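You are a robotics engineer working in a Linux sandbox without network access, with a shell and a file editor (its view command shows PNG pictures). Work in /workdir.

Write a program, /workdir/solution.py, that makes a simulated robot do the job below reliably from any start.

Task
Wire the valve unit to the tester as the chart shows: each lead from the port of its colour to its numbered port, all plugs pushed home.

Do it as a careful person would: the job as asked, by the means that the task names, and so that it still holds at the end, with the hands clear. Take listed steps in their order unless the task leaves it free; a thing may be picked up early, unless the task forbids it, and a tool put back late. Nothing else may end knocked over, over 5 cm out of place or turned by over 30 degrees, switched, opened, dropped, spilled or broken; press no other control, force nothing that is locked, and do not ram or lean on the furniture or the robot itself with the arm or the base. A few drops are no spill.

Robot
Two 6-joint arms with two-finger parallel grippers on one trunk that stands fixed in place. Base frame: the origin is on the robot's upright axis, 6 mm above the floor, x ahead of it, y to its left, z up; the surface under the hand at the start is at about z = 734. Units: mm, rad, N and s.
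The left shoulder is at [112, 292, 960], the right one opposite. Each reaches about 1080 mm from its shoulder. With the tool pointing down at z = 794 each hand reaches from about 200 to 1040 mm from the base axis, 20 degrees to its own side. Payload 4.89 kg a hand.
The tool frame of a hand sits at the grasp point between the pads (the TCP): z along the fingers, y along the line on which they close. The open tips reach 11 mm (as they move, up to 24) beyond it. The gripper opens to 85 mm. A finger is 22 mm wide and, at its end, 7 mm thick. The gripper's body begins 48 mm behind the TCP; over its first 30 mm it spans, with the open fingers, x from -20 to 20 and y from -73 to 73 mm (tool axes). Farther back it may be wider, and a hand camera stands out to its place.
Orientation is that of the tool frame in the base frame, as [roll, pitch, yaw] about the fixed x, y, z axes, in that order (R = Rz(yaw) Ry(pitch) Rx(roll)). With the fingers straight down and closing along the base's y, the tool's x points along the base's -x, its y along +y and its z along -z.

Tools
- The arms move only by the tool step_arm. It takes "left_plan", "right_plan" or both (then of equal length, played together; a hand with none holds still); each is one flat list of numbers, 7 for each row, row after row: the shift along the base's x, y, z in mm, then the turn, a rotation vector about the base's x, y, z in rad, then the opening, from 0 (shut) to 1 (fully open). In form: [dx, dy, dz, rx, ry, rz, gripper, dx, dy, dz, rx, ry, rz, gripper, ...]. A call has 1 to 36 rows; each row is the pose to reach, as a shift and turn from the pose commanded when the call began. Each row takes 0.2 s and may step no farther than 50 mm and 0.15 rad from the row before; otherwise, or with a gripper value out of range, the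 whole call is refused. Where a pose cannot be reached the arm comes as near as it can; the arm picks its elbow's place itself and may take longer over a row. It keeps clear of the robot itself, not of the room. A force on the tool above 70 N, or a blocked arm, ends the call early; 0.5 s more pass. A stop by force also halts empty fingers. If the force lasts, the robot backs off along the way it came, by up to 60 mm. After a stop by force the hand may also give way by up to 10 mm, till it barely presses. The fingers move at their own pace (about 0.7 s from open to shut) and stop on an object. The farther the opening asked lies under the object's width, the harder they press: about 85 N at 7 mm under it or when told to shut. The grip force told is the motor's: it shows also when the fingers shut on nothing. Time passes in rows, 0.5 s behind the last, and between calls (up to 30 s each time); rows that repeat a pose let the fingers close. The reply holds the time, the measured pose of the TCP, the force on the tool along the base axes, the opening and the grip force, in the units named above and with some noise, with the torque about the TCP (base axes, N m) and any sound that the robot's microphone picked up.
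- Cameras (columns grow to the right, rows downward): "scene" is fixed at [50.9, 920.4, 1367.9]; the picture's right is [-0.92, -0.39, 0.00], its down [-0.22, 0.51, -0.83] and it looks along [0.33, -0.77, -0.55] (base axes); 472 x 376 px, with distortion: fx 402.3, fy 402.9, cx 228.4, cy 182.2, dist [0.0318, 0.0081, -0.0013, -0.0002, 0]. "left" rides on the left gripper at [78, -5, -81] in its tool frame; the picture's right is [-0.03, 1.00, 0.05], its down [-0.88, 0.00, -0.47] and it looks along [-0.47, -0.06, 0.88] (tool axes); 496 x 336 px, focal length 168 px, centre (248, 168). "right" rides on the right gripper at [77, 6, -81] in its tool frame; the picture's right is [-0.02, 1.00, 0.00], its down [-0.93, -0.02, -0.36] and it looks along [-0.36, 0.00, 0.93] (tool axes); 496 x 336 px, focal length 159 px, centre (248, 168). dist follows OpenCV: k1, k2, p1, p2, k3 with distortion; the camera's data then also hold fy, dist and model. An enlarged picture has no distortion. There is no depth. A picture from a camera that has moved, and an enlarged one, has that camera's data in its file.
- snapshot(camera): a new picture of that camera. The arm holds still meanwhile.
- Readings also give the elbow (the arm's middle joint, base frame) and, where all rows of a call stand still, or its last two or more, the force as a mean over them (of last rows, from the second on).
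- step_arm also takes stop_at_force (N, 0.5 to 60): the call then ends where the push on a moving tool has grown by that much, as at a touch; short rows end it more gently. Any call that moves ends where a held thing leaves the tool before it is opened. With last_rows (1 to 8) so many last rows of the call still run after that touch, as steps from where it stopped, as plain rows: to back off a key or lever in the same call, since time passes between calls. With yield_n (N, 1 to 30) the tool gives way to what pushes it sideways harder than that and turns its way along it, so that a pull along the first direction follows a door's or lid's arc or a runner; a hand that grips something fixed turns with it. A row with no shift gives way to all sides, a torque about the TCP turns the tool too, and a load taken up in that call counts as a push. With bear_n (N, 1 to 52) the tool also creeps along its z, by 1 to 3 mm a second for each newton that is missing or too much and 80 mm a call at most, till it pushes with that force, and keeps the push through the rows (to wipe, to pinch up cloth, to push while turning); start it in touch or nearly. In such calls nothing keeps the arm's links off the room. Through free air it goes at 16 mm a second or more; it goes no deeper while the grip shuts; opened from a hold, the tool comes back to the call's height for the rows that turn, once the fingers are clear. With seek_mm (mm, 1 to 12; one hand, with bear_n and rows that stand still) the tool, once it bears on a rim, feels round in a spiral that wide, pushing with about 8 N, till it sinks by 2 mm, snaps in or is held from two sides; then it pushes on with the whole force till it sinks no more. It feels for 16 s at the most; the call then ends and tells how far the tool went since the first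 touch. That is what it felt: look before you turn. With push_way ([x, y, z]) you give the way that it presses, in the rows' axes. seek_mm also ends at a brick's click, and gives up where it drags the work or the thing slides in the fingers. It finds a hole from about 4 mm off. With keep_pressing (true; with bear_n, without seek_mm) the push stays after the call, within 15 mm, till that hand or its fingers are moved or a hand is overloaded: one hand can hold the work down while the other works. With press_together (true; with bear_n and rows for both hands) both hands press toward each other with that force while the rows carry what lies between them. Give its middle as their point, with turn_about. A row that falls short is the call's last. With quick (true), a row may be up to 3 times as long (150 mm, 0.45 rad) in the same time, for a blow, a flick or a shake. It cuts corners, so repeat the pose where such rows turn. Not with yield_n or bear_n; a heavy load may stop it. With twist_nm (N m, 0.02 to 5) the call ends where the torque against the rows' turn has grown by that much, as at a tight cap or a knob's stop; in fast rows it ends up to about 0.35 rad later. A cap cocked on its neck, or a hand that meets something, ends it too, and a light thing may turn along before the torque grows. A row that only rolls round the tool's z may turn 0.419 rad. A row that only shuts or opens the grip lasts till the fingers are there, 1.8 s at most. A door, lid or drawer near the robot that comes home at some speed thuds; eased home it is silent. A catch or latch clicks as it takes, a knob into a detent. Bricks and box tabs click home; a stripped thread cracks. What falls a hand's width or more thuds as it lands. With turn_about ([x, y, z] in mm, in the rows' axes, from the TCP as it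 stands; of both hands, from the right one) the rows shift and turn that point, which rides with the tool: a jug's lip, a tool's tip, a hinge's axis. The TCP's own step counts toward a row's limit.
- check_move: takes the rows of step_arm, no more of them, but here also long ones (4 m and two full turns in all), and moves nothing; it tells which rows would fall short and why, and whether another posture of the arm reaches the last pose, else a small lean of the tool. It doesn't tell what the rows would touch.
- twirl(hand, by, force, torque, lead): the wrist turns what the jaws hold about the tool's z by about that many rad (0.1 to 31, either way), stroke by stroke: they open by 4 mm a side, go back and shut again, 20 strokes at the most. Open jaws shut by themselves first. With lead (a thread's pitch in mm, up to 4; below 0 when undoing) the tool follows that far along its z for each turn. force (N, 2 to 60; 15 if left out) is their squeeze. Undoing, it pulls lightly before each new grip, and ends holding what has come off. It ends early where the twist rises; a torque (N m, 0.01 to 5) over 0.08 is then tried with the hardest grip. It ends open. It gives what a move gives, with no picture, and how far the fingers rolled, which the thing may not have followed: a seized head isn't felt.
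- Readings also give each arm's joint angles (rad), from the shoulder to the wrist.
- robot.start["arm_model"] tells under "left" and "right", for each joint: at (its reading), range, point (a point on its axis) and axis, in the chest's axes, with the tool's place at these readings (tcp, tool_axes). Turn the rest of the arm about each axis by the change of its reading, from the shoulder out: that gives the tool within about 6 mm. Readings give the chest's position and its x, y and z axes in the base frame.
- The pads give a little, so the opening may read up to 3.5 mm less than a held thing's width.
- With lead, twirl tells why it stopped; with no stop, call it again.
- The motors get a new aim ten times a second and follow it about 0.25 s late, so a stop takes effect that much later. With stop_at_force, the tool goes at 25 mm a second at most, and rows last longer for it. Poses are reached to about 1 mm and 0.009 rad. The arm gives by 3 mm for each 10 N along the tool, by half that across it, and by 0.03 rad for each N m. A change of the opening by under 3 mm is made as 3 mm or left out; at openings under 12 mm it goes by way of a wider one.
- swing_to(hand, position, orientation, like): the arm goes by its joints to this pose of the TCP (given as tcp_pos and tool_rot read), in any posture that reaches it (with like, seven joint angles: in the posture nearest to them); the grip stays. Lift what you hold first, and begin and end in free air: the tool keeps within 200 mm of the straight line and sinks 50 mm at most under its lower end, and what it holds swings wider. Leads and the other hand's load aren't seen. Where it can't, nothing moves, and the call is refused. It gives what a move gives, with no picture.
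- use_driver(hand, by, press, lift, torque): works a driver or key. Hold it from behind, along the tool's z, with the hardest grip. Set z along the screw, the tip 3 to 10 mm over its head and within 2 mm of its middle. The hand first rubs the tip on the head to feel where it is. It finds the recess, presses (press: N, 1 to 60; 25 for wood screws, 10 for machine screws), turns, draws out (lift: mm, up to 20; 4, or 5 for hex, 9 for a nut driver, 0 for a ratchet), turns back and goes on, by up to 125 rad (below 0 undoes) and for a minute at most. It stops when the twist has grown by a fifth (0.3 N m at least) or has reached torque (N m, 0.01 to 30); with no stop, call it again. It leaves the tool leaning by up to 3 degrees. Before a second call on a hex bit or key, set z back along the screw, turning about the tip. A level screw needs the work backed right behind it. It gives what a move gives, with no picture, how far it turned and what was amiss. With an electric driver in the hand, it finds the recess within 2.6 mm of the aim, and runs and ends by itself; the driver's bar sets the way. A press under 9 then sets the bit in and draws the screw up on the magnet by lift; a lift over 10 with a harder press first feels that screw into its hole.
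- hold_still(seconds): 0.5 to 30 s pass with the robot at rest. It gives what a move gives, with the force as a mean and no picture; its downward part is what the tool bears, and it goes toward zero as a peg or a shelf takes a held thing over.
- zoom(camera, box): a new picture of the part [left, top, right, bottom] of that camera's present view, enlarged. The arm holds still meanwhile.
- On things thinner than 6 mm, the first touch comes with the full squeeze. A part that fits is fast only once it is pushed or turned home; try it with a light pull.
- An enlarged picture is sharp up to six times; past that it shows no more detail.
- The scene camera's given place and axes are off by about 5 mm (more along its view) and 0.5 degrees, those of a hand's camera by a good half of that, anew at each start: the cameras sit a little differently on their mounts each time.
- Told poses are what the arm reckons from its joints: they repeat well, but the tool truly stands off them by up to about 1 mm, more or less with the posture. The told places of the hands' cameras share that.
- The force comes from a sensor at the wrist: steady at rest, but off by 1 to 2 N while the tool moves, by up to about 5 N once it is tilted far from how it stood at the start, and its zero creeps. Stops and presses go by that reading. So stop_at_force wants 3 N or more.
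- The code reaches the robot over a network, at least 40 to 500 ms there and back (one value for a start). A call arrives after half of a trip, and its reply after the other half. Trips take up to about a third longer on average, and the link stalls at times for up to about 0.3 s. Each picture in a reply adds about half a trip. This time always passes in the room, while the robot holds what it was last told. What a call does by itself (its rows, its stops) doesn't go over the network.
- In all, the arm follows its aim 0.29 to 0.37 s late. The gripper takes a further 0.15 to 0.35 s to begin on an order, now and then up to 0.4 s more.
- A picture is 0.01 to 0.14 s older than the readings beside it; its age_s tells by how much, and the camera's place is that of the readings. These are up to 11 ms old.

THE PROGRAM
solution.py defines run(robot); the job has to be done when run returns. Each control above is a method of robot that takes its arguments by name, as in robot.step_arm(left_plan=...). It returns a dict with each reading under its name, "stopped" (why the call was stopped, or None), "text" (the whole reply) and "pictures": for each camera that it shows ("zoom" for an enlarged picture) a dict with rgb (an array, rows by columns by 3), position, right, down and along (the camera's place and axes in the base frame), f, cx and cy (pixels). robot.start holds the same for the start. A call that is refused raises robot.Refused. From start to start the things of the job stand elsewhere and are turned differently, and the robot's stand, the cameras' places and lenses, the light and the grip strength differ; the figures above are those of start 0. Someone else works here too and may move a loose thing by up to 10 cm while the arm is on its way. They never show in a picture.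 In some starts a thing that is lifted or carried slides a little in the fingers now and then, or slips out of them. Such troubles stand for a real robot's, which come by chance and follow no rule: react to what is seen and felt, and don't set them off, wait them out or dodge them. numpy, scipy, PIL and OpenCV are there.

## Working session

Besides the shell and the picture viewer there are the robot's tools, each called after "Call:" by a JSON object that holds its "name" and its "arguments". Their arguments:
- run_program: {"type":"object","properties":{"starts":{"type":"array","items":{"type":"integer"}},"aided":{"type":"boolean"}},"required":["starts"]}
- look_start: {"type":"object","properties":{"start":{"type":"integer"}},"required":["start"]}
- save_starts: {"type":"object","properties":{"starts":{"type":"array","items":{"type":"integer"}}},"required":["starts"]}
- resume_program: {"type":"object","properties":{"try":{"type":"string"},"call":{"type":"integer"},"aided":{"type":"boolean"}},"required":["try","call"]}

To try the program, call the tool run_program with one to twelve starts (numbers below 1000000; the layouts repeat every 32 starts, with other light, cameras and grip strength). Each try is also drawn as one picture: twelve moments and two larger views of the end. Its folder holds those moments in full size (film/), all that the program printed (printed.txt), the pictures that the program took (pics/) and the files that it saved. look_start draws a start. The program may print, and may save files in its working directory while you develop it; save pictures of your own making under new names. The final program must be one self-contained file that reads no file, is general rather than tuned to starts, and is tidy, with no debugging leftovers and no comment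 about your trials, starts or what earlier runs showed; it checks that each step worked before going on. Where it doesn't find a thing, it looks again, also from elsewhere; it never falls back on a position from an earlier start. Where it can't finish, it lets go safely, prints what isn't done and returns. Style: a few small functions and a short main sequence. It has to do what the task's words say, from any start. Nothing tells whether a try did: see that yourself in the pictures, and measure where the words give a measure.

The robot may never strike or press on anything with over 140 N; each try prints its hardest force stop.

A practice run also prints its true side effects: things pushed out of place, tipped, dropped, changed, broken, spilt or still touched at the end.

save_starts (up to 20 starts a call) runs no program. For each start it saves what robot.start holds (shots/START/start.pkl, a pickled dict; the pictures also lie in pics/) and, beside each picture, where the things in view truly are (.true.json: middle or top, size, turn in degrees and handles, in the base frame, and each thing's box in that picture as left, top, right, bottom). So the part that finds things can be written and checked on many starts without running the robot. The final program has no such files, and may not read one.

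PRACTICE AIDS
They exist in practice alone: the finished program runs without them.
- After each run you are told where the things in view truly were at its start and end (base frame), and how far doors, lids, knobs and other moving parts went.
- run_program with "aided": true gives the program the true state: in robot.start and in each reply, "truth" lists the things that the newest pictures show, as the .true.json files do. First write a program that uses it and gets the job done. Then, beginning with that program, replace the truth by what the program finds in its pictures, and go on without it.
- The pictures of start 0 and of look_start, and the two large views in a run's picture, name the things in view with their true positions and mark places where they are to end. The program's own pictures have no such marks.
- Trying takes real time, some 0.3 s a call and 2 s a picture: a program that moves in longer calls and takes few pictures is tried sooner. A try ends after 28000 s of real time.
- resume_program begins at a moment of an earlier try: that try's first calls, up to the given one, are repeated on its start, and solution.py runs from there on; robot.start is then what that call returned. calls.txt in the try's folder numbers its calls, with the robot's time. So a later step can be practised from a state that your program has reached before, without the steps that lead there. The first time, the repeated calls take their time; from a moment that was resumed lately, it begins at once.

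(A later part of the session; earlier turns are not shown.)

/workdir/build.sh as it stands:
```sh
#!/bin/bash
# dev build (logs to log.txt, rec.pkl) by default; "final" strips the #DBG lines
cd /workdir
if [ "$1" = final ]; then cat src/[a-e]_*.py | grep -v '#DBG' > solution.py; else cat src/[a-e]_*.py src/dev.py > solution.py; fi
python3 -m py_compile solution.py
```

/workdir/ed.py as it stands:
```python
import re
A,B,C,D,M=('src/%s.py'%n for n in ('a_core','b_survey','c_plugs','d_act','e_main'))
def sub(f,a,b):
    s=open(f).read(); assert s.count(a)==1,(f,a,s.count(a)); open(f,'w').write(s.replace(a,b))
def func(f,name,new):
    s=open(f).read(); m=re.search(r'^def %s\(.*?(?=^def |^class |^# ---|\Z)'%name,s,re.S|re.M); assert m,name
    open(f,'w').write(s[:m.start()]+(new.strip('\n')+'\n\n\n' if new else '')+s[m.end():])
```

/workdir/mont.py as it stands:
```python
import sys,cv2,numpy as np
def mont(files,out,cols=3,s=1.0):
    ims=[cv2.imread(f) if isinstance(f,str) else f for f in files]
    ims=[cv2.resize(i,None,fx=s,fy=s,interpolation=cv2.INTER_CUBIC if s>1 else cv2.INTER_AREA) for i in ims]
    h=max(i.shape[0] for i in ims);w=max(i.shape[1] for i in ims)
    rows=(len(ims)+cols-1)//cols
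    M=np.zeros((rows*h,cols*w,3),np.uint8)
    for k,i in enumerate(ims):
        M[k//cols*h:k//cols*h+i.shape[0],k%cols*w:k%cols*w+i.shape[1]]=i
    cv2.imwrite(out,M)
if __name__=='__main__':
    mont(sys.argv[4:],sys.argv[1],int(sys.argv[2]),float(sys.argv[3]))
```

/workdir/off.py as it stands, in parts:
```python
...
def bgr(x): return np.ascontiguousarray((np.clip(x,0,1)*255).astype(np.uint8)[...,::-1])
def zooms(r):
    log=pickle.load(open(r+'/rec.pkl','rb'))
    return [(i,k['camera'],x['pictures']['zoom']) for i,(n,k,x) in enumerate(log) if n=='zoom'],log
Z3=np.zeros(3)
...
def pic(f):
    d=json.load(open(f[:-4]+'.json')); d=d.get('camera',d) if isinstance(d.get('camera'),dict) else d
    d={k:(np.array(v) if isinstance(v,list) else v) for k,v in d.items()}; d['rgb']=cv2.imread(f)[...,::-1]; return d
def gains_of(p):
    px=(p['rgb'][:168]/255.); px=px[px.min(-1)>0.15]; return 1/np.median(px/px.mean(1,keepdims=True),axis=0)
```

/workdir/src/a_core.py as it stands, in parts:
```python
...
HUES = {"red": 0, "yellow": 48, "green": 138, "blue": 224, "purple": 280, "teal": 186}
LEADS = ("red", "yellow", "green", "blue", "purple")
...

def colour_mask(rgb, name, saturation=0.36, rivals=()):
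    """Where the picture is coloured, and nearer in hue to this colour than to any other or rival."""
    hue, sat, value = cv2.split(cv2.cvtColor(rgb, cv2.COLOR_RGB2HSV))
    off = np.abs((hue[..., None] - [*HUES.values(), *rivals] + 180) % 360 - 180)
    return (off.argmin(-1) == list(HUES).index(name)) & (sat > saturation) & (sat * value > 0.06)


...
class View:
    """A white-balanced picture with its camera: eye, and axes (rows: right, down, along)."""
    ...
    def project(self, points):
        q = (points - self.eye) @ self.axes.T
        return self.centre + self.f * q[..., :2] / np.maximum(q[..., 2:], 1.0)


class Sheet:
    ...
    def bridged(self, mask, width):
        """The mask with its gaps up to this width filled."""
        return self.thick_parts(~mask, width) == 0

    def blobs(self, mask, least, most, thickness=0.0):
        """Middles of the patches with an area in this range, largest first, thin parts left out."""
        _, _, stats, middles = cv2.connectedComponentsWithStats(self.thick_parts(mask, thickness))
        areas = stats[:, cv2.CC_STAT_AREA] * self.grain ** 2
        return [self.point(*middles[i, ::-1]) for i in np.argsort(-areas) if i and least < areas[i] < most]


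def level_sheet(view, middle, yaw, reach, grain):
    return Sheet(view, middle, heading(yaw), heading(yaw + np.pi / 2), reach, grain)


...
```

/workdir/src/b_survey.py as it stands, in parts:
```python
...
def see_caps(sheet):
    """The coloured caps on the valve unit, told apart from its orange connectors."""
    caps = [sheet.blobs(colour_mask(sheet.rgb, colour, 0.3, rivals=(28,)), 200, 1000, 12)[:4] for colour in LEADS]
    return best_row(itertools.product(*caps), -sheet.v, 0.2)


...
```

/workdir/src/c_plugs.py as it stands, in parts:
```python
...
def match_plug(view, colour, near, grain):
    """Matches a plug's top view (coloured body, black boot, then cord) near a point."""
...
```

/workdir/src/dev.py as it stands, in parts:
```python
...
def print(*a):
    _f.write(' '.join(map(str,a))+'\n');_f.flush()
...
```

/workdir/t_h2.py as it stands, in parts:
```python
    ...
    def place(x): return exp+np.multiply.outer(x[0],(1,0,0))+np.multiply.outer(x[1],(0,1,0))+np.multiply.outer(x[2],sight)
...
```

```bash
cd /workdir && python3 - <<'EOF'
from ed import *
sub(B,'colour_mask(sheet.rgb, colour, 0.3, rivals=(28,))','colour_mask(sheet.rgb, colour, 0.24, rivals=(28,))')
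EOF
cat > t_sat.py <<'EOF'
from off import *
for r in sorted(glob.glob('runs/0*')):
    if r<'runs/014': continue
    Z=sorted(glob.glob(r+'/pics/*_zoom.png'))
    if len(Z)<30 or not Z[0].endswith('001_zoom.png'): continue
    out=[]
    for z,zg in zip(Z[-2:],Z[:2]):
        v=View(pic(z),gains_of(pic(zg)),Z3,Z3)
        hsv=cv2.cvtColor(v.rgb,cv2.COLOR_RGB2HSV)
        o=[]
        for c in LEADS:
            m=ndimage.binary_erosion(colour_mask(v.rgb,c,0.2),iterations=5)
            o.append('%s %.2f/%3.0f'%(c[0],np.percentile(hsv[m][:,1],20),(np.median((hsv[m][:,0]-HUES[c]+180)%360)-180)) if m.any() else c[0]+'    -    ')
        out.append(' '.join(o))
    print(r[5:].ljust(13),' | '.join(out))
EOF
python3 t_sat.py
```

```text
014_start10   r 0.69/ -2 y 0.81/ -0 g 0.63/ -3 b 0.68/ -1 p 0.54/ -2 | r 0.64/  1 y 0.71/  0 g 0.53/ -3 b 0.58/  2 p 0.51/  0
014_start11   r 0.69/  3 y 0.76/  2 g 0.61/  1 b 0.66/  2 p 0.52/ -0 | r 0.66/  3 y 0.75/ -1 g 0.54/ -1 b 0.61/  0 p 0.52/ -0
014_start13   r 0.57/  5 y 0.61/  2 g 0.56/  0 b 0.49/  3 p 0.51/  0 | r 0.57/ 14 y 0.56/  1 g 0.45/ -2 b 0.51/  3 p 0.42/  0
014_start14   r 0.72/  5 y 0.80/  2 g 0.60/  4 b 0.65/  3 p 0.51/  2 | r 0.66/  5 y 0.75/ -1 g 0.57/ -2 b 0.66/  1 p 0.52/  2
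014_start34   r 0.55/ -0 y 0.61/ -1 g 0.45/ -7 b 0.48/ -0 p 0.46/ -4 | r 0.70/ -0 y 0.77/  2 g 0.61/ -3 b 0.70/ -2 p 0.49/ -1
014_start35   r 0.71/ -7 y 0.78/ -2 g 0.62/ -5 b 0.70/ -2 p 0.55/ -5 | r 0.62/ -1 y 0.70/ -1 g 0.52/ -5 b 0.60/  0 p 0.51/ -3
014_start39   r 0.68/ -5 y 0.74/ -2 g 0.61/ -4 b 0.69/ -1 p 0.55/ -5 | r 0.63/ -0 y 0.70/ -2 g 0.50/ -5 b 0.58/  1 p 0.53/ -4
014_start8    r 0.69/ -2 y 0.76/ -1 g 0.60/  3 b 0.68/  1 p 0.54/ -2 | r 0.65/ -0 y 0.74/ -2 g 0.55/ -2 b 0.65/  1 p 0.54/ -2
014_start9    r 0.66/  3 y 0.75/  2 g 0.56/  1 b 0.62/  2 p 0.50/ -0 | r 0.58/  3 y 0.67/ -1 g 0.48/ -3 b 0.57/  2 p 0.50/ -0
015_start11   r 0.68/  3 y 0.78/  2 g 0.60/  1 b 0.65/  2 p 0.51/ -1 | r 0.65/  3 y 0.74/ -1 g 0.54/ -1 b 0.61/  0 p 0.52/ -1
015_start12   r 0.69/ -0 y 0.78/  0 g 0.61/ -0 b 0.69/  1 p 0.54/ -1 | r 0.66/  0 y 0.73/  0 g 0.53/ -3 b 0.60/  2 p 0.53/ -1
015_start13   r 0.65/  4 y 0.71/  2 g 0.57/  2 b 0.62/  2 p 0.49/  0 | r 0.56/  3 y 0.65/  1 g 0.47/ -1 b 0.52/  3 p 0.49/  0
015_start15   r 0.75/  4 y 0.85/  3 g 0.66/  4 b 0.69/  2 p 0.55/  0 | r 0.64/  4 y 0.74/  0 g 0.56/ -1 b 0.63/  1 p 0.54/  0
015_start16   r 0.70/-10 y 0.76/ -3 g 0.60/ -8 b 0.71/ -3 p 0.56/ -7 | r 0.60/ -1 y 0.69/ -1 g 0.52/ -4 b 0.60/  1 p 0.52/ -4
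015_start17   r 0.71/ -5 y 0.78/ -3 g 0.58/ -6 b 0.68/ -1 p 0.54/ -1 | r 0.63/  1 y 0.74/ -1 g 0.54/ -4 b 0.62/  2 p 0.51/ -0
015_start34   r 0.66/ -2 y 0.79/  1 g 0.59/ -5 b 0.66/ -1 p 0.51/ -2 | r 0.57/ -1 y 0.61/ -2 g 0.44/ -7 b 0.51/ -1 p 0.45/ -2
015_start40   r 0.68/ -2 y 0.77/ -2 g 0.57/ -0 b 0.68/  3 p 0.55/ -1 | r 0.60/ -0 y 0.66/ -3 g 0.45/ -1 b 0.54/  4 p 0.53/ -2
018_start64   r 0.70/ -6 y 0.77/ -2 g 0.62/ -4 b 0.70/ -2 p 0.54/ -5 | r 0.64/ -1 y 0.74/ -1 g 0.54/ -4 b 0.62/  1 p 0.54/ -3
018_start65   r 0.77/-10 y 0.85/ -4 g 0.66/-10 b 0.76/ -2 p 0.62/ -5 | r 0.72/  0 y 0.88/ -1 g 0.63/ -4 b 0.72/  1 p 0.58/ -3
018_start66   r 0.73/ -4 y 0.85/ -1 g 0.67/ -4 b 0.73/ -1 p 0.59/ -4 | r 0.65/  0 y 0.76/  1 g 0.56/ -3 b 0.62/  2 p 0.54/ -2
018_start67   r 0.73/ -4 y 0.84/ -2 g 0.66/ -3 b 0.72/ -0 p 0.58/ -3 | r 0.65/ -3 y 0.72/ -4 g 0.53/ -6 b 0.61/  0 p 0.55/ -3
018_start68   r 0.65/ -3 y 0.71/ -1 g 0.55/ -4 b 0.63/ -0 p 0.50/ -2 | r 0.62/  2 y 0.71/  0 g 0.51/ -3 b 0.58/  3 p 0.49/  0
018_start69   r 0.68/ -5 y 0.79/ -1 g 0.62/ -8 b 0.70/ -3 p 0.54/ -4 | r 0.64/ -2 y 0.74/ -1 g 0.53/ -8 b 0.61/ -1 p 0.53/ -3
018_start70   r 0.69/ -5 y 0.75/ -3 g 0.57/ -2 b 0.68/ -1 p 0.54/ -5 | r 0.64/ -0 y 0.69/ -3 g 0.49/  1 b 0.63/  4 p 0.51/ -4
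018_start71   r 0.67/ -3 y 0.77/ -2 g 0.62/ -4 b 0.68/ -1 p 0.53/ -2 | r 0.62/ -2 y 0.67/ -2 g 0.49/ -8 b 0.57/  0 p 0.53/ -2
018_start72   r 0.69/ -2 y 0.79/ -1 g 0.61/ -0 b 0.68/  2 p 0.56/ -2 | r 0.65/  3 y 0.75/ -0 g 0.53/ -0 b 0.61/  4 p 0.54/ -0
018_start73   r 0.63/  2 y 0.69/  3 g 0.54/  2 b 0.62/  1 p 0.48/ -0 | r 0.60/  3 y 0.70/  2 g 0.51/  2 b 0.57/  3 p 0.48/  1
018_start74   r 0.69/ -8 y 0.76/ -2 g 0.59/ -7 b 0.68/ -3 p 0.53/ -5 | r 0.64/ -7 y 0.68/ -5 g 0.51/-10 b 0.62/ -2 p 0.53/ -5
018_start75   r 0.67/ -6 y 0.75/ -1 g 0.60/ -4 b 0.68/ -2 p 0.54/ -5 | r 0.65/ -5 y 0.73/ -3 g 0.55/ -6 b 0.66/ -1 p 0.52/ -5
021_start105  r 0.63/ -0 y 0.70/  1 g 0.56/  0 b 0.64/  1 p 0.48/ -1 | r 0.60/  0 y 0.69/  0 g 0.51/ -2 b 0.61/  1 p 0.49/ -1
021_start76   r 0.66/ -8 y 0.69/ -3 g 0.54/ -7 b 0.65/ -3 p 0.50/ -5 | r 0.59/ -4 y 0.63/ -3 g 0.47/ -9 b 0.56/ -1 p 0.49/ -4
021_start77   r 0.73/  2 y 0.84/  1 g 0.65/ -0 b 0.72/  1 p 0.55/  0 | r 0.69/  3 y 0.80/ -2 g 0.59/ -6 b 0.67/  1 p 0.56/ -1
021_start78   r 0.64/  0 y 0.72/  2 g 0.58/ -1 b 0.63/  0 p 0.49/ -2 | r 0.60/  2 y 0.68/  1 g 0.52/ -2 b 0.58/  2 p 0.49/ -0
021_start79   r 0.78/  5 y 0.87/  2 g 0.67/  4 b 0.68/  4 p 0.56/  4 | r 0.70/  5 y 0.79/ -2 g 0.54/  2 b 0.65/  1 p 0.53/  3
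021_start8    r 0.69/ -2 y 0.76/ -1 g 0.60/  3 b 0.68/  1 p 0.55/ -2 | r 0.64/ -0 y 0.74/ -2 g 0.54/ -1 b 0.65/  1 p 0.54/ -2
021_start80   r 0.72/  2 y 0.82/  1 g 0.64/  1 b 0.69/  2 p 0.55/  0 | r 0.67/  4 y 0.77/ -0 g 0.54/  1 b 0.60/  5 p 0.52/  2
021_start81   r 0.63/ -1 y 0.70/  2 g 0.58/ -1 b 0.66/ -1 p 0.50/ -4 | r 0.56/  1 y 0.68/  2 g 0.50/ -2 b 0.56/  1 p 0.47/ -3
028_start18   r 0.73/  6 y 0.81/  3 g 0.61/  3 b 0.67/  3 p 0.51/  2 | r 0.60/  6 y 0.71/ -0 g 0.49/  1 b 0.57/  3 p 0.48/  2
028_start19   r 0.67/ -3 y 0.75/ -1 g 0.59/ -1 b 0.67/ -0 p 0.51/ -4 | r 0.66/  1 y 0.78/  1 g 0.58/ -2 b 0.66/  1 p 0.53/ -2
028_start20   r 0.70/  6 y 0.75/  3 g 0.57/  5 b 0.62/  5 p 0.49/  3 | r 0.59/  7 y 0.64/  2 g 0.45/  2 b 0.49/  7 p 0.48/  4
028_start21   r 0.69/ -7 y 0.75/ -2 g 0.59/ -6 b 0.69/ -2 p 0.54/ -5 | r 0.62/ -4 y 0.66/ -2 g 0.49/ -7 b 0.60/ -1 p 0.52/ -4
028_start22   r 0.68/ -7 y 0.68/ -4 g 0.55/ -7 b 0.66/ -2 p 0.51/ -4 | r 0.61/ -6 y 0.66/ -3 g 0.48/ -9 b 0.61/ -1 p 0.50/ -3
028_start23   r 0.71/  1 y 0.82/  0 g 0.64/  1 b 0.69/  2 p 0.56/ -1 | r 0.66/  1 y 0.79/ -1 g 0.57/ -2 b 0.64/  3 p 0.55/ -0
028_start25   r 0.69/ -0 y 0.79/  1 g 0.61/ -1 b 0.68/  1 p 0.54/ -1 | r 0.63/  0 y 0.72/ -1 g 0.54/ -4 b 0.63/ -0 p 0.52/ -2
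028_start26   r 0.67/ -4 y 0.73/ -1 g 0.57/ -5 b 0.65/ -2 p 0.51/ -2 | r 0.60/ -1 y 0.67/ -1 g 0.49/ -6 b 0.59/ -0 p 0.50/ -1
028_start27   r 0.69/ -1 y 0.78/  1 g 0.63/ -1 b 0.70/ -1 p 0.54/ -3 | r 0.62/ -0 y 0.71/ -0 g 0.55/ -4 b 0.65/ -1 p 0.52/ -2
028_start28   r 0.70/ -8 y 0.77/ -3 g 0.62/ -7 b 0.70/ -3 p 0.55/ -6 | r 0.62/  1 y 0.72/ -1 g 0.53/ -5 b 0.62/  1 p 0.53/ -4
028_start29   r 0.74/  5 y 0.83/  3 g 0.65/  4 b 0.68/  3 p 0.55/  1 | r 0.67/  6 y 0.77/  1 g 0.54/  3 b 0.60/  5 p 0.54/  2
```

```bash
cd /workdir && cat > t_plugsat.py <<'EOF'
from off import *
import off, functools
cm=off.colour_mask
from multiprocessing import Pool
TH=(0.24,0.28,0.32,0.36,0.40,0.44)
def job(r):
    res=[]
    for side in ('left','right'):
        p=pic(r+'/pics/000_%s.png'%side); v=View(p,gains_of(p),Z3,Z3)
        d=json.load(open(r+'/pics/000_%s.true.json'%side))
        d=d if isinstance(d,list) else d['things']
        for t in d:
            if 'plug' in t['name']:
                c=[c for c in LEADS if c in t['name']][0]
                px=v.project(np.array(t['centre']))
                if not(60<px[0]<436 and 20<px[1]<200): continue
                s=[]
                for th in TH:
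                    off.colour_mask=lambda rgb,name,saturation=th,rivals=(): cm(rgb,name,saturation,rivals)
                    s.append(off.match_plug(v,c,np.array(t['centre']),1.0).score)
                res.append((r,side,c,s))
    return res
with Pool(6) as P: R=sum(P.map(job,sorted(glob.glob('shots/*'))),[])
for c in LEADS:
    S=np.array([x[3] for x in R if x[2]==c]); print(c,len(S),'p5',np.percentile(S,5,axis=0),'p50',np.median(S,axis=0))
for x in R:
    if x[0].endswith('/24'): print(x[:3],np.array(x[3]))
EOF
nproc; timeout 550 python3 t_plugsat.py
```

```text
2
red 68 p5 [0.75 0.76 0.76 0.78 0.78 0.8 ] p50 [0.91 0.92 0.93 0.93 0.92 0.92]
yellow 69 p5 [0.72 0.73 0.72 0.7  0.74 0.76] p50 [0.84 0.86 0.89 0.89 0.86 0.86]
green 66 p5 [0.85 0.86 0.86 0.83 0.76 0.63] p50 [0.99 0.97 0.96 0.94 0.91 0.88]
blue 44 p5 [0.76 0.77 0.8  0.79 0.78 0.81] p50 [0.96 0.97 0.98 0.97 0.96 0.95]
purple 49 p5 [0.77 0.79 0.81 0.82 0.82 0.58] p50 [1.   0.98 0.95 0.93 0.91 0.85]
('shots/24', 'left', 'red') [0.93 0.95 0.94 0.93 0.9  0.87]
('shots/24', 'left', 'yellow') [0.84 0.87 0.89 0.92 0.93 0.94]
('shots/24', 'left', 'green') [1.02 0.95 0.93 0.9  0.85 0.79]
('shots/24', 'left', 'purple') [1.01 0.98 0.94 0.91 0.86 0.78]
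('shots/24', 'left', 'purple') [1.05 1.01 0.97 0.95 0.88 0.73]
('shots/24', 'right', 'red') [0.98 1.01 1.01 1.02 1.02 1.01]
('shots/24', 'right', 'yellow') [0.97 0.99 1.   1.02 1.03 1.03]
('shots/24', 'right', 'green') [1.05 1.05 1.03 1.01 0.97 0.9 ]
('shots/24', 'right', 'purple') [1.02 1.02 1.02 1.   0.96 0.89]
```

```bash
cd /workdir && python3 - <<'EOF'
from ed import *
sub(A,'saturation=0.36','saturation=0.33')
EOF
cat runs/028_start22/printed.txt; grep -n -i "stop" runs/028_start22/calls.txt | head; sed -n 255,280p runs/028_start22/calls.txt; cat > t_br.py <<'EOF'
from off import *
r='runs/028_start22'
Z=sorted(glob.glob(r+'/pics/*_zoom.png'))
ims=[]
for z in Z:
    n=int(z.split('/')[-1][:3])
    if not 255<n<300: continue
    p=pic(z); v=View(p,gains_of(p),Z3,Z3)
    if v.eye[2]>1000: continue
    d=np.array([(248-p['cx'])/p['f'],(168-p['cy'])/p['f'],1])@v.axes
    mid=v.eye+d*(745-v.eye[2])/d[2]
    sheet=level_sheet(v,mid,0,(100,100),0.5)
    own=colour_mask(sheet.rgb,'red')
    crossing = sheet.bridged(own, 10) & (np.ptp(sheet.rgb, axis=-1) > 0.25 * sheet.rgb.max(-1))
    a=[match_plug(v,'red',x,0.5) for x in sheet.blobs(own,70,4000,8)]
    b=[match_plug(v,'red',x,0.5) for x in sheet.blobs(own|crossing,70,4000,8)]
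    print(n,[(x.place.round(),round(x.yaw,2),round(x.score,2)) for x in a],[(x.place.round(),round(x.yaw,2),round(x.score,2)) for x in b])
    ims.append(bgr(sheet.rgb))
cv2.imwrite('br.png',np.hstack(ims[:3]))
EOF
python3 t_br.py
```

```text
The red plug for the tester needs another go: the plug is no longer where it was seen.
The red plug for the tester needs another go: the plug is no longer where it was seen.
The red plug for the tester needs another go: the plug is no longer where it was seen.
The red plug for the tester needs another go: the plug is no longer where it was seen.
The red plug for the tester needs another go: the plug is no longer where it was seen.
The red plug for the tester needs another go: the plug is no longer where it was seen.
The red plug for the tester needs another go: the plug is no longer where it was seen.
All five leads are wired as the chart shows.
255 472.9 s zoom
256 474.2 s step_arm
257 477.2 s step_arm
258 478.7 s step_arm
259 480.1 s step_arm
260 480.3 s zoom
261 480.9 s zoom
262 484.2 s step_arm
263 484.5 s zoom
264 485.9 s step_arm
265 488.9 s step_arm
266 490.3 s step_arm
267 491.7 s step_arm
268 491.9 s zoom
269 492.6 s zoom
270 495.5 s step_arm
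271 495.8 s zoom
272 496.8 s check_move
273 498.6 s step_arm
274 500.3 s step_arm
275 503.5 s step_arm
276 505.4 s step_arm
277 507.6 s step_arm
278 510.5 s step_arm
279 518.7 s step_arm
280 520.7 s step_arm
264 [] [(array([499., 201., 745.]), np.float64(0.98), np.float32(0.64))]
272 [] [(array([499., 201., 745.]), np.float64(0.98), np.float32(0.64))]
281 [] [(array([499., 201., 745.]), np.float64(0.98), np.float32(0.64))]
289 [(array([499., 201., 745.]), np.float64(0.98), np.float32(0.64))] [(array([499., 201., 745.]), np.float64(0.98), np.float32(0.64))]
297 [(array([499., 201., 745.]), np.float64(0.98), np.float32(0.64))] [(array([499., 201., 745.]), np.float64(0.98), np.float32(0.64))]
```

View /workdir/br.png

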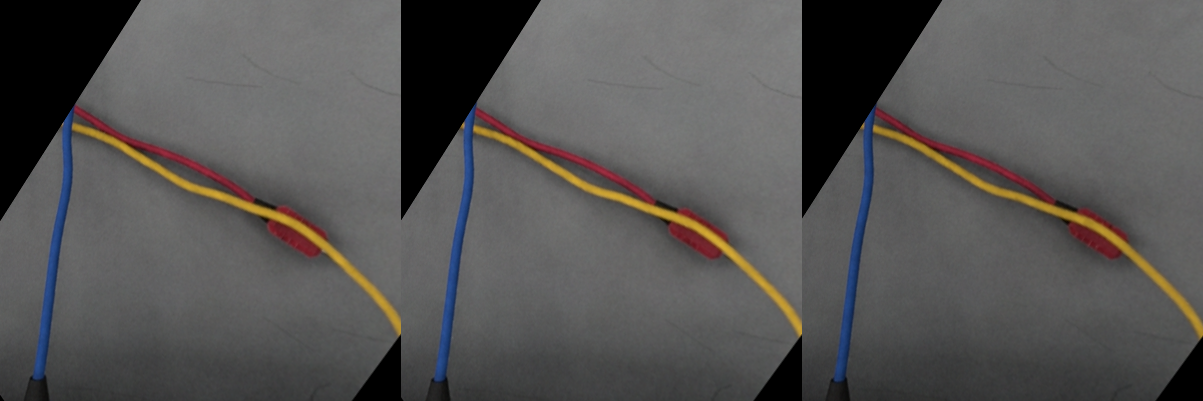

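```bash
cd /workdir && ./build.sh && cat src/dev.py
```

```text
import pickle as _pk, traceback as _tb
CAP=1400
_f=open('log.txt','w')
def print(*a):
    _f.write(' '.join(map(str,a))+'\n');_f.flush()
np.set_printoptions(precision=2,suppress=True,linewidth=200)
class _Rec:
    def __init__(s,r):
        s._r=r; s.start=r.start; s.Refused=r.Refused; s.log=[('start',{},dict(r.start))]; s.n=0
    def __getattr__(s,name):
        def f(**k):
            r=getattr(s._r,name)(**k); s.log.append((name,k,dict(r))); s.n+=1
            if r.get('clock',0)>CAP: raise RuntimeError('dev time cap')
            if name=='step_arm':
                h='left' if 'left_plan' in k else 'right'
                std=('stopped','text','clock','truth','pictures','chest position','chest axes')
                print('  #%d'%s.n,'F%s'%k.get('stop_at_force',''),r.get('clock'),h[0],*[r.get(h+q) for q in ('_tcp_pos','_tool_rot','_ft_force','_finger_gap','_gripper_force')],(r['stopped'] or '')[:90],{a:str(v)[:110] for a,v in r.items() if a not in std and not a.startswith(('left_','right_','stopped in')) and 'joints allow' not in a} or '')
            else: print('  #%d'%s.n,name,k if name=='zoom' else r['text'][:200].replace('\n',' | '))
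            return r
        return f
def _keep(b):
    H=lambda h:{k:v for k,v in vars(h).items() if k not in ('robot','reply')}
    _pk.dump(dict(hands=[H(h) for h in b.hands],ports=[{**vars(p),'hand':p.hand.side} for p in b.ports],top=[b.top[h] for h in b.hands],**{k:getattr(b,k) for k in ('yaw','frame','middle','rows')}),open('state%d.pkl'%b.hands[0].robot.n,'wb'))
_run=run
def run(robot):
    rec=_Rec(robot)
    try: _run(rec)
    except Exception: print(_tb.format_exc())
    finally: _pk.dump(rec.log,open('rec.pkl','wb'))
```

Call:
{"name": "run_program", "arguments": {"starts": [20,22,24,52,54,56]}}

```text
start 20: the program ran to its end; ended at 880 s after 385 calls; force stops 0; side effects: none; picture: runs/030_start20/film.png
truly, at the start (base frame, mm): red test lead middle [481.0, 45.0, 749.0]; red test plug middle [540.0, 355.0, 753.0], turned 49.0 degrees; red test plug middle [466.0, -266.0, 753.0], turned 66.0 degrees; blue test lead middle [350.0, 50.0, 749.0]; blue test plug middle [357.0, 347.0, 753.0], turned -105.0 degrees; blue test plug middle [265.0, -246.0, 753.0], turned -99.0 degrees; yellow test lead middle [412.0, -117.0, 749.0]; yellow test plug middle [542.0, 135.0, 754.0], turned -154.0 degrees; yellow test plug middle [373.0, -415.0, 753.0], turned -62.0 degrees; green test lead middle [360.0, -119.0, 750.0]; green test plug middle [420.0, 134.0, 754.0], turned -141.0 degrees; green test plug middle [272.0, -385.0, 753.0], turned -123.0 degrees; purple test lead middle [487.0, -5.0, 749.0]; purple test plug middle [437.0, 293.0, 753.0], turned -127.0 degrees; purple test plug middle [529.0, -312.0, 753.0], turned -44.0 degrees; lead chart middle [860.0, -18.0, 910.0], turned -94.0 degrees
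truly, at the end (base frame, mm): red test lead middle [449.0, 24.0, 767.0]; red test plug middle [590.0, 198.0, 802.0], turned 69.0 degrees; red test plug middle [577.0, -92.0, 802.0], turned 123.0 degrees; blue test lead middle [423.0, -7.0, 769.0]; blue test plug middle [585.0, 98.0, 802.0], turned 160.0 degrees; blue test plug middle [575.0, -142.0, 802.0], turned 169.0 degrees; yellow test lead middle [467.0, 18.0, 767.0]; yellow test plug middle [592.0, 247.0, 802.0], turned 8.0 degrees; yellow test plug middle [573.0, -192.0, 802.0], turned -179.0 degrees; green test lead middle [432.0, -74.0, 766.0]; green test plug middle [583.0, 48.0, 802.0], turned -8.0 degrees; green test plug middle [571.0, -242.0, 802.0], turned 175.0 degrees; purple test lead middle [479.0, -44.0, 765.0]; purple test plug middle [588.0, 148.0, 802.0], turned 3.0 degrees; purple test plug middle [568.0, -292.0, 802.0], turned 172.0 degrees

start 22: the program ran to its end; ended at 810 s after 406 calls; force stops 0; side effects: none; picture: runs/030_start22/film.png
truly, at the start (base frame, mm): red test lead middle [403.0, -89.0, 734.0]; red test plug middle [498.0, 197.0, 739.0], turned -74.0 degrees; red test plug middle [394.0, -383.0, 739.0], turned -89.0 degrees; blue test lead middle [295.0, 14.0, 734.0]; blue test plug middle [316.0, 314.0, 739.0], turned 158.0 degrees; blue test plug middle [283.0, -294.0, 739.0], turned -79.0 degrees; yellow test lead middle [518.0, -117.0, 734.0]; yellow test plug middle [570.0, 172.0, 739.0], turned -51.0 degrees; yellow test plug middle [526.0, -387.0, 739.0], turned -60.0 degrees; green test lead middle [368.0, -99.0, 734.0]; green test plug middle [414.0, 212.0, 739.0], turned -138.0 degrees; green test plug middle [324.0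, -411.0, 739.0], turned -46.0 degrees; purple test lead middle [350.0, 39.0, 735.0]; purple test plug middle [425.0, 307.0, 739.0], turned -172.0 degrees; purple test plug middle [325.0, -268.0, 739.0], turned -62.0 degrees; lead chart middle [836.0, 2.0, 884.0], turned -89.0 degrees
truly, at the end (base frame, mm): red test lead middle [439.0, 21.0, 752.0]; red test plug middle [588.0, 189.0, 788.0], turned 79.0 degrees; red test plug middle [568.0, -100.0, 788.0], turned 148.0 degrees; blue test lead middle [419.0, -10.0, 755.0]; blue test plug middle [581.0, 89.0, 788.0], turned 9.0 degrees; blue test plug middle [565.0, -150.0, 788.0], turned 162.0 degrees; yellow test lead middle [509.0, 31.0, 768.0]; yellow test plug middle [591.0, 239.0, 789.0], turned 178.0 degrees; yellow test plug middle [562.0, -200.0, 788.0], turned 144.0 degrees; green test lead middle [422.0, -91.0, 752.0]; green test plug middle [578.0, 40.0, 788.0], turned 21.0 degrees; green test plug middle [558.0, -250.0, 787.0], turned -174.0 degrees; purple test lead middle [454.0, -77.0, 759.0]; purple test plug middle [585.0, 139.0, 788.0], turned 19.0 degrees; purple test plug middle [555.0, -300.0, 788.0], turned 152.0 degrees

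start 24: the program ran to its end; ended at 804 s after 402 calls; force stops 0; side effects: none; picture: runs/030_start24/film.png
truly, at the start (base frame, mm): red test lead middle [540.0, -52.0, 742.0]; red test plug middle [523.0, 260.0, 745.0], turned -142.0 degrees; red test plug middle [570.0, -363.0, 745.0], turned -63.0 degrees; blue test lead middle [408.0, 16.0, 740.0]; blue test plug middle [356.0, 318.0, 745.0], turned -89.0 degrees; blue test plug middle [389.0, -255.0, 745.0], turned -92.0 degrees; yellow test lead middle [509.0, -54.0, 740.0]; yellow test plug middle [439.0, 246.0, 745.0], turned -61.0 degrees; yellow test plug middle [484.0, -360.0, 745.0], turned -73.0 degrees; green test lead middle [569.0, 71.0, 740.0]; green test plug middle [565.0, 385.0, 745.0], turned -140.0 degrees; green test plug middle [569.0, -242.0, 745.0], turned 72.0 degrees; purple test lead middle [521.0, 140.0, 740.0]; purple test plug middle [470.0, 450.0, 745.0], turned -175.0 degrees; purple test plug middle [579.0, -169.0, 745.0], turned -85.0 degrees; lead chart middle [906.0, -11.0, 897.0], turned -86.0 degrees
truly, at the end (base frame, mm): red test lead middle [532.0, 25.0, 760.0]; red test plug middle [626.0, 245.0, 793.0], turned -13.0 degrees; red test plug middle [619.0, -45.0, 793.0], turned 106.0 degrees; blue test lead middle [481.0, -9.0, 757.0]; blue test plug middle [624.0, 146.0, 793.0], turned -2.0 degrees; blue test plug middle [618.0, -94.0, 793.0], turned 82.0 degrees; yellow test lead middle [524.0, 51.0, 757.0]; yellow test plug middle [628.0, 295.0, 793.0], turned 34.0 degrees; yellow test plug middle [617.0, -144.0, 793.0], turned -178.0 degrees; green test lead middle [496.0, -60.0, 761.0]; green test plug middle [623.0,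 96.0, 793.0], turned -8.0 degrees; green test plug middle [615.0, -194.0, 793.0], turned 143.0 degrees; purple test lead middle [518.0, -7.0, 759.0]; purple test plug middle [625.0, 196.0, 793.0], turned 8.0 degrees; purple test plug middle [614.0, -244.0, 793.0], turned 177.0 degrees

start 52: the program ran to its end; ended at 817 s after 366 calls; force stops 0; side effects: none; picture: runs/030_start52/film.png
truly, at the start (base frame, mm): red test lead middle [481.0, 44.0, 749.0]; red test plug middle [541.0, 353.0, 753.0], turned 42.0 degrees; red test plug middle [465.0, -268.0, 753.0], turned 60.0 degrees; blue test lead middle [349.0, 55.0, 749.0]; blue test plug middle [357.0, 345.0, 753.0], turned -104.0 degrees; blue test plug middle [273.0, -225.0, 753.0], turned -114.0 degrees; yellow test lead middle [411.0, -117.0, 749.0]; yellow test plug middle [542.0, 134.0, 754.0], turned -153.0 degrees; yellow test plug middle [374.0, -411.0, 753.0], turned -79.0 degrees; green test lead middle [361.0, -119.0, 750.0]; green test plug middle [420.0, 133.0, 754.0], turned -141.0 degrees; green test plug middle [272.0, -385.0, 753.0], turned -123.0 degrees; purple test lead middle [486.0, -6.0, 749.0]; purple test plug middle [436.0, 292.0, 753.0], turned -127.0 degrees; purple test plug middle [530.0, -314.0, 753.0], turned -41.0 degrees; lead chart middle [860.0, -18.0, 910.0], turned -94.0 degrees
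truly, at the end (base frame, mm): red test lead middle [471.0, 45.0, 766.0]; red test plug middle [590.0, 197.0, 802.0], turned 163.0 degrees; red test plug middle [577.0, -92.0, 802.0], turned 123.0 degrees; blue test lead middle [424.0, -7.0, 768.0]; blue test plug middle [586.0, 98.0, 802.0], turned 29.0 degrees; blue test plug middle [575.0, -142.0, 802.0], turned 133.0 degrees; yellow test lead middle [471.0, 16.0, 768.0]; yellow test plug middle [592.0, 247.0, 802.0], turned -66.0 degrees; yellow test plug middle [573.0, -192.0, 802.0], turned 64.0 degrees; green test lead middle [431.0, -75.0, 766.0]; green test plug middle [583.0, 48.0, 802.0], turned 31.0 degrees; green test plug middle [571.0, -242.0, 802.0], turned 159.0 degrees; purple test lead middle [480.0, -48.0, 765.0]; purple test plug middle [588.0, 148.0, 802.0], turned 22.0 degrees; purple test plug middle [569.0, -292.0, 802.0], turned 65.0 degrees

start 54: the program ran to its end; ended at 1002 s after 575 calls; force stops 0; side effects: none; picture: runs/030_start54/film.png
truly, at the start (base frame, mm): red test lead middle [404.0, -90.0, 734.0]; red test plug middle [498.0, 198.0, 739.0], turned -74.0 degrees; red test plug middle [393.0, -389.0, 739.0], turned -84.0 degrees; blue test lead middle [295.0, 15.0, 734.0]; blue test plug middle [316.0, 315.0, 739.0], turned 152.0 degrees; blue test plug middle [283.0, -294.0, 739.0], turned -79.0 degrees; yellow test lead middle [519.0, -116.0, 734.0]; yellow test plug middle [572.0, 175.0, 739.0], turned -59.0 degrees; yellow test plug middle [526.0, -387.0, 739.0], turned -71.0 degrees; green test lead middle [368.0, -99.0, 734.0]; green test plug middle [414.0, 212.0, 739.0], turned -139.0 degrees; green test plug middle [324.0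, -411.0, 739.0], turned -46.0 degrees; purple test lead middle [350.0, 39.0, 735.0]; purple test plug middle [426.0, 308.0, 739.0], turned -172.0 degrees; purple test plug middle [325.0, -268.0, 739.0], turned -56.0 degrees; lead chart middle [836.0, 2.0, 884.0], turned -89.0 degrees
truly, at the end (base frame, mm): red test lead middle [435.0, 26.0, 751.0]; red test plug middle [588.0, 189.0, 787.0], turned -5.0 degrees; red test plug middle [569.0, -100.0, 788.0], turned 147.0 degrees; blue test lead middle [417.0, -26.0, 755.0]; blue test plug middle [581.0, 89.0, 787.0], turned -6.0 degrees; blue test plug middle [565.0, -150.0, 787.0], turned 157.0 degrees; yellow test lead middle [502.0, -71.0, 744.0]; yellow test plug middle [569.0, 177.0, 739.0], turned -35.0 degrees; yellow test plug middle [562.0, -200.0, 787.0], turned 172.0 degrees; green test lead middle [421.0, -96.0, 751.0]; green test plug middle [578.0, 40.0, 787.0], turned -17.0 degrees; green test plug middle [558.0, -250.0, 787.0], turned 163.0 degrees; purple test lead middle [450.0, -76.0, 759.0]; purple test plug middle [585.0, 139.0, 788.0], turned -9.0 degrees; purple test plug middle [555.0, -300.0, 788.0], turned 162.0 degrees

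start 56: the program ran to its end; ended at 664 s after 334 calls; force stops 0; side effects: none; picture: runs/030_start56/film.png
truly, at the start (base frame, mm): red test lead middle [543.0, -52.0, 742.0]; red test plug middle [523.0, 260.0, 745.0], turned 165.0 degrees; red test plug middle [570.0, -363.0, 745.0], turned -5.0 degrees; blue test lead middle [408.0, 15.0, 740.0]; blue test plug middle [356.0, 316.0, 745.0], turned -95.0 degrees; blue test plug middle [389.0, -254.0, 745.0], turned -92.0 degrees; yellow test lead middle [512.0, -51.0, 740.0]; yellow test plug middle [438.0, 247.0, 745.0], turned -61.0 degrees; yellow test plug middle [483.0, -349.0, 745.0], turned -75.0 degrees; green test lead middle [570.0, 71.0, 740.0]; green test plug middle [565.0, 385.0, 745.0], turned -127.0 degrees; green test plug middle [569.0, -242.0, 745.0], turned -47.0 degrees; purple test lead middle [520.0, 140.0, 741.0]; purple test plug middle [470.0, 450.0, 745.0], turned 176.0 degrees; purple test plug middle [593.0, -164.0, 745.0], turned -74.0 degrees; lead chart middle [906.0, -11.0, 897.0], turned -86.0 degrees
truly, at the end (base frame, mm): red test lead middle [519.0, 38.0, 759.0]; red test plug middle [627.0, 245.0, 793.0], turned -53.0 degrees; red test plug middle [619.0, -44.0, 793.0], turned 89.0 degrees; blue test lead middle [473.0, 27.0, 757.0]; blue test plug middle [624.0, 146.0, 793.0], turned 4.0 degrees; blue test plug middle [618.0, -94.0, 793.0], turned 133.0 degrees; yellow test lead middle [513.0, 62.0, 757.0]; yellow test plug middle [628.0, 295.0, 793.0], turned 49.0 degrees; yellow test plug middle [617.0, -144.0, 793.0], turned -147.0 degrees; green test lead middle [484.0, -19.0, 756.0]; green test plug middle [623.0, 96.0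, 793.0], turned 9.0 degrees; green test plug middle [615.0, -194.0, 793.0], turned -164.0 degrees; purple test lead middle [514.0, -1.0, 762.0]; purple test plug middle [625.0, 196.0, 793.0], turned -19.0 degrees; purple test plug middle [614.0, -244.0, 793.0], turned -92.0 degrees
```

```bash
cd /workdir && python3 lg.py runs/030_start54 | cut -c1-260; python3 lg.py runs/030_start22 | cut -c1-260 | head -20
```

```text
### runs/030_start54 

 t yellow #64 [-21. 197.] grasp cost 0 [-0.07 0. 0.] 0 0 False; slide [-60.04 -36.03 0.] [0.52 -0.25 -1.43]

 t yellow #79 [-22. 198.] grasp cost 0 [-0.07 0. 0.] 0 0 False; slide [-58.93 -40.57 0.] [0.06 0.03 -1.53]

 t yellow #94 [-23. 197.] grasp cost 0 [-0.07 0. 0.] 0 0 False; slide [-58.23 -35.95 0.] [0.32 -0.2 -1.03]

 t yellow #110 [-24. 197.] grasp cost 0 [-0.07 0. 0.] 0 0 False; slide [-57.67 -36.01 0.] [0.18 -0.31 -1.33]

 t yellow #126 [-24. 198.] grasp cost 0 [-0.07 0. 0.] 0 0 False; slide [-57.23 -40.94 0.] [0.22 -0.06 -1.53]

 t yellow #141 [-23. 198.] grasp cost 0 [-0.07 0. 0.] 0 0 False; slide [-58.24 -41.31 0.] [0.19 0.34 -1.33]
ok:vy24 ok:tg24 ok:vr24 ok:tb24 
 v blue #257 [-279. -279.] grasp cost 14 [-1.64 0.3 0.] 25.0 -3 False; gap 15.1; draw out [-180. -273.]
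ok:vb24 
 v green #300 [-228. -382.] grasp cost 14 [-1.78 0.3 0.] 25.0 -3 False; gap 15.1; draw out [-189. -363.]
ok:vg24 ok:tr24 
 t yellow #369 [-27. 193.] grasp cost 21 [-0.07 0. 0.2] 0 -9 False; slide [-60. 0. 0.] [0.41 -0.44 -2.13]
ok:vp24 ok:tp24 
 t yellow #437 [-25. 187.] FAIL: there is no room to take hold of the plug.

 t yellow #452 [-344. 650.] FAIL: the plug is no longer where it was seen.

 t yellow #464 [-25. 188.] FAIL: there is no room to take hold of the plug.

 t yellow #479 [-344. 650.] FAIL: the plug is no longer where it was seen.

 t yellow #495 [-344. 648.] FAIL: the plug is no longer where it was seen.; Not seen plugged home: the yellow plug at the tester.
 inspect x4 last: 2.5/0.04 0.2/0.50 -0.2/0.56 -0.2/0.56 -0.5/0.47 -1.0/0.48 -0.8/0.49 -0.5/0.57 -0.5/0.46 -0.5/0.46

### runs/030_start22 

 t yellow #64 [-22. 195.] grasp cost 0 [-0.07 0. 0.] 0 0 False; slide [-59.01 -32.71 0.] [-0.26 -0.87 -1.01]
ok:vy24 ok:tg24 ok:vr24 ok:tb36 ok:ty24 
 t red #206 [-104. 227.] grasp cost 130 [0.94 0. 0.] 25.0 0 True; grasp cost 0 [-0.07 0. 0.] 0 0 False; slide [-44.41 9.27 0.] [0.83 0.36 2.09]
ok:tp36 ok:vp24 
 v blue #274 [-281. -279.] grasp cost 14 [-1.64 0.3 0.] 25.0 -3 False; gap 15.1; draw out [-180. -273.]
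ok:vb36 
 v green #318 [-231. -384.] grasp cost 14 [-1.78 0.3 0.] 25.0 -3 False; gap 15.1; draw out [-189. -378.]
ok:vg36 
 t red #362 [-98. 221.] grasp cost 154 [1.01 0. 0.] 25.0 0 True; grasp cost 0 [-0.07 0. 0.] 0 0 False; slide [-45.34 25.1 0.] [0.46 0.35 1.69]
ok:tr36 All five leads are wired as the chart shows.
 inspect x1 last: -0.2/0.48 -0.5/0.29 -0.5/0.44 -0.5/0.47 -0.5/0.43 -0.5/0.50 -0.2/0.52 -0.5/0.56 -0.2/0.55 -0.8/0.48
```

```bash
cd /workdir && awk '/== next/{n++} n>=1&&n<=2' runs/030_start54/log.txt | cut -c1-330; echo; awk '/== next/{n++} n==1' runs/030_start22/log.txt | cut -c1-330; python3 - <<'EOF'
from off import *
ims=[]
for r,ns in (('runs/030_start54',(64,79,141,369,437)),('runs/030_start22',(64,))):
    Zs,log=zooms(r)
    for n in ns:
        i,c,p=[z for z in Zs if z[0]>n][0]
        v=View(p,gains_of(p),Z3,Z3)
        sh=level_sheet(v,np.array([560,175,739.]),-0.07+np.pi,(70,70),0.35)
        ims.append(bgr(sh.rgb*1.5))
cv2.imwrite('y54.png',np.vstack([np.hstack(ims[:3]),np.hstack(ims[3:])]))
EOF
```

```text
== next t yellow #64 [-21. 197.] b(-288,320|1.05) r(-165,-364|1.04) p(-238,-246|1.04) g(-229,-391|1.04) b(-279,-276|1.03) g(-185,223|1.03) p(-184,322|1.03) r(-104,217|1.02) y(-32,-353|0.95) y(-21,197|0.90)
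  #65 F 88.7 l [581.9, 205.5, 871.4] [3.141, -0.002, -1.747] [-0.1, -0.1, -0.1] 85.1 0.1  
  #66 zoom {'camera': 'left', 'box': [114, 0, 356, 164]}
  #67 check_move every row is in reach
grasp cost 0 [-0.07  0.    0.  ] 0 0 False
  #68 F 93.0 l [572.1, 171.0, 886.7] [-3.141, 0.0, 3.068] [0.0, 0.1, 0.2] 0.0 17.9  
  #69 F 94.5 l [572.0, 171.2, 801.8] [-3.141, 0.0, 3.07] [-0.1, 0.4, -0.3] 0.0 18.1  
  #70 F6 97.7 l [572.2, 170.3, 771.4] [-3.14, 0.0, 3.07] [0.0, 0.3, 0.3] 0.0 17.3  
  #71 F 99.6 l [572.4, 170.5, 770.3] [-3.141, 0.0, 3.07] [-1.5, 1.1, 5.3] 0.0 12.7  
slide [-60.04 -36.03   0.  ] [ 0.52 -0.25 -1.43]
  #72 F 104.7 l [534.1, 150.9, 756.4] [-3.141, 0.0, 3.07] [-0.5, 0.0, -0.1] 0.0 17.6  
  #73 F 105.9 l [533.5, 151.2, 824.7] [-3.14, 0.001, 3.07] [-0.4, -0.1, -0.3] 0.0 17.5  
  #74 F 107.0 l [533.9, 151.1, 871.5] [-3.14, 0.001, 3.07] [0.1, 0.6, -0.1] 0.0 17.4  
  #75 F 109.3 l [453.9, 279.4, 1031.7] [3.14, -0.08, 3.068] [-0.4, 0.0, -0.6] 85.1 0.0  
  #76 F 110.7 l [453.9, 279.3, 1031.6] [3.14, -0.08, 3.068] [-0.4, 0.0, -0.6] 85.1 0.1  
  #77 F 112.0 r [411.4, -320.4, 1032.1] [3.14, -0.079, 3.07] [0.5, -0.2, -0.1] 84.8 0.0  
  #78 zoom {'camera': 'left', 'box': [69, 0, 379, 210]}
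  #79 zoom {'camera': 'right', 'box': [114, 25, 390, 212]}
== next t yellow #79 [-22. 198.] b(-288,320|1.05) p(-237,-247|1.05) r(-165,-365|1.04) b(-279,-276|1.04) g(-185,223|1.03) g(-228,-391|1.03) p(-184,322|1.02) r(-104,217|1.01) y(-31,-354|0.95) y(-22,197|0.89)
  #80 F 117.0 l [579.7, 206.7, 871.2] [3.138, 0.002, -1.714] [-0.4, 0.0, 0.2] 85.1 0.0  
  #81 zoom {'camera': 'left', 'box': [112, 0, 356, 165]}
  #82 check_move every row is in reach
grasp cost 0 [-0.07  0.    0.  ] 0 0 False
  #83 F 121.4 l [570.6, 170.4, 886.8] [-3.14, 0.002, 3.068] [-0.1, 0.1, -0.5] 0.0 17.0  
  #84 F 122.9 l [570.5, 170.4, 801.1] [-3.14, 0.0, 3.07] [-0.6, -0.2, 0.0] 0.0 17.4  
  #85 F6 125.8 l [570.8, 170.2, 771.5] [-3.14, 0.002, 3.07] [-0.1, -0.6, -0.5] 0.0 17.5  
  #86 F 127.8 l [570.8, 170.4, 770.2] [-3.14, 0.002, 3.07] [-1.9, -0.3, 4.9] 0.0 12.9  
slide [-58.93 -40.57   0.  ] [ 0.06  0.03 -1.53]
  #87 F 132.9 l [533.5, 148.1, 755.5] [-3.14, 0.002, 3.07] [0.4, 0.0, 1.3] 0.0 16.9  
  #88 F 134.0 l [533.0, 148.1, 824.1] [-3.14, 0.002, 3.07] [0.2, 0.3, -0.2] 0.0 17.4  
  #89 F 135.2 l [532.9, 148.3, 871.3] [-3.14, 0.002, 3.07] [0.2, 0.0, 0.3] 0.0 16.9  
  #90 F 137.5 l [454.2, 278.6, 1031.6] [3.14, -0.081, 3.068] [-0.5, -0.5, 0.0] 85.1 0.1  
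  #91 F 138.8 l [454.3, 278.5, 1031.6] [3.14, -0.081, 3.068] [-0.4, -0.1, 0.0] 85.1 0.1  
  #92 F 140.1 r [411.4, -320.3, 1032.1] [3.14, -0.079, 3.07] [-0.1, -0.2, -0.1] 84.8 0.1  
  #93 zoom {'camera': 'left', 'box': [70, 0, 379, 210]}
  #94 zoom {'camera': 'right', 'box': [114, 25, 390, 212]}

== next t yellow #64 [-22. 195.] b(-281,-277|1.07) p(-240,-247|1.07) r(-167,-360|1.06) g(-232,-392|1.06) b(-288,321|1.05) p(-183,323|1.02) g(-185,225|1.01) r(-104,217|1.00) y(-34,-356|1.00) y(-22,195|0.88)
  #65 F 97.5 l [579.7, 203.9, 870.9] [3.14, 0.002, -1.708] [0.2, 0.5, 0.0] 84.8 0.1  
  #66 zoom {'camera': 'left', 'box': [88, 0, 355, 181]}
  #67 check_move every row is in reach
grasp cost 0 [-0.07  0.    0.  ] 0 0 False
  #68 F 102.3 l [570.7, 167.4, 886.2] [3.138, 0.002, 3.07] [0.5, 0.7, -0.3] 0.0 37.0  
  #69 F 103.9 l [570.9, 167.6, 801.3] [3.138, 0.0, 3.073] [-0.4, 0.2, 0.6] 0.0 37.3  
  #70 F6 107.1 l [570.4, 167.0, 771.8] [3.138, 0.002, 3.073] [-0.5, 0.4, 0.6] 0.0 36.9  
  #71 F 109.2 l [570.2, 166.7, 770.2] [3.138, 0.002, 3.073] [-1.8, 0.7, 5.7] 0.0 36.0  
slide [-59.01 -32.71   0.  ] [-0.26 -0.87 -1.01]
  #72 F 114.4 l [532.7, 149.6, 770.3] [3.142, 0.002, 3.075] [3.8, 1.7, 6.3] 0.0 35.6  
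  #73 F 117.8 l [510.8, 139.9, 770.2] [3.14, 0.0, 3.075] [2.4, 1.2, 4.9] 0.0 36.0  
  #74 F 119.0 l [509.3, 138.9, 838.0] [-3.142, -0.003, 3.074] [0.1, 0.3, -0.5] 0.0 36.9  
  #75 F 120.0 l [509.2, 138.6, 869.2] [-3.142, -0.003, 3.074] [-0.5, -0.1, -0.2] 0.0 36.9  
  #76 F 122.4 l [453.6, 278.0, 1029.6] [-3.14, -0.082, 3.072] [-0.2, -0.1, -0.5] 85.3 0.0  
  #77 F 123.8 l [454.3, 278.2, 1030.7] [-3.14, -0.084, 3.072] [0.1, 0.2, -0.7] 85.3 0.0  
  #78 F 125.2 r [412.5, -320.6, 1031.5] [-3.142, -0.077, 3.072] [0.7, -0.4, 0.5] 85.3 0.0  
  #79 zoom {'camera': 'left', 'box': [66, 30, 357, 227]}
  #80 zoom {'camera': 'right', 'box': [120, 0, 438, 215]}
```

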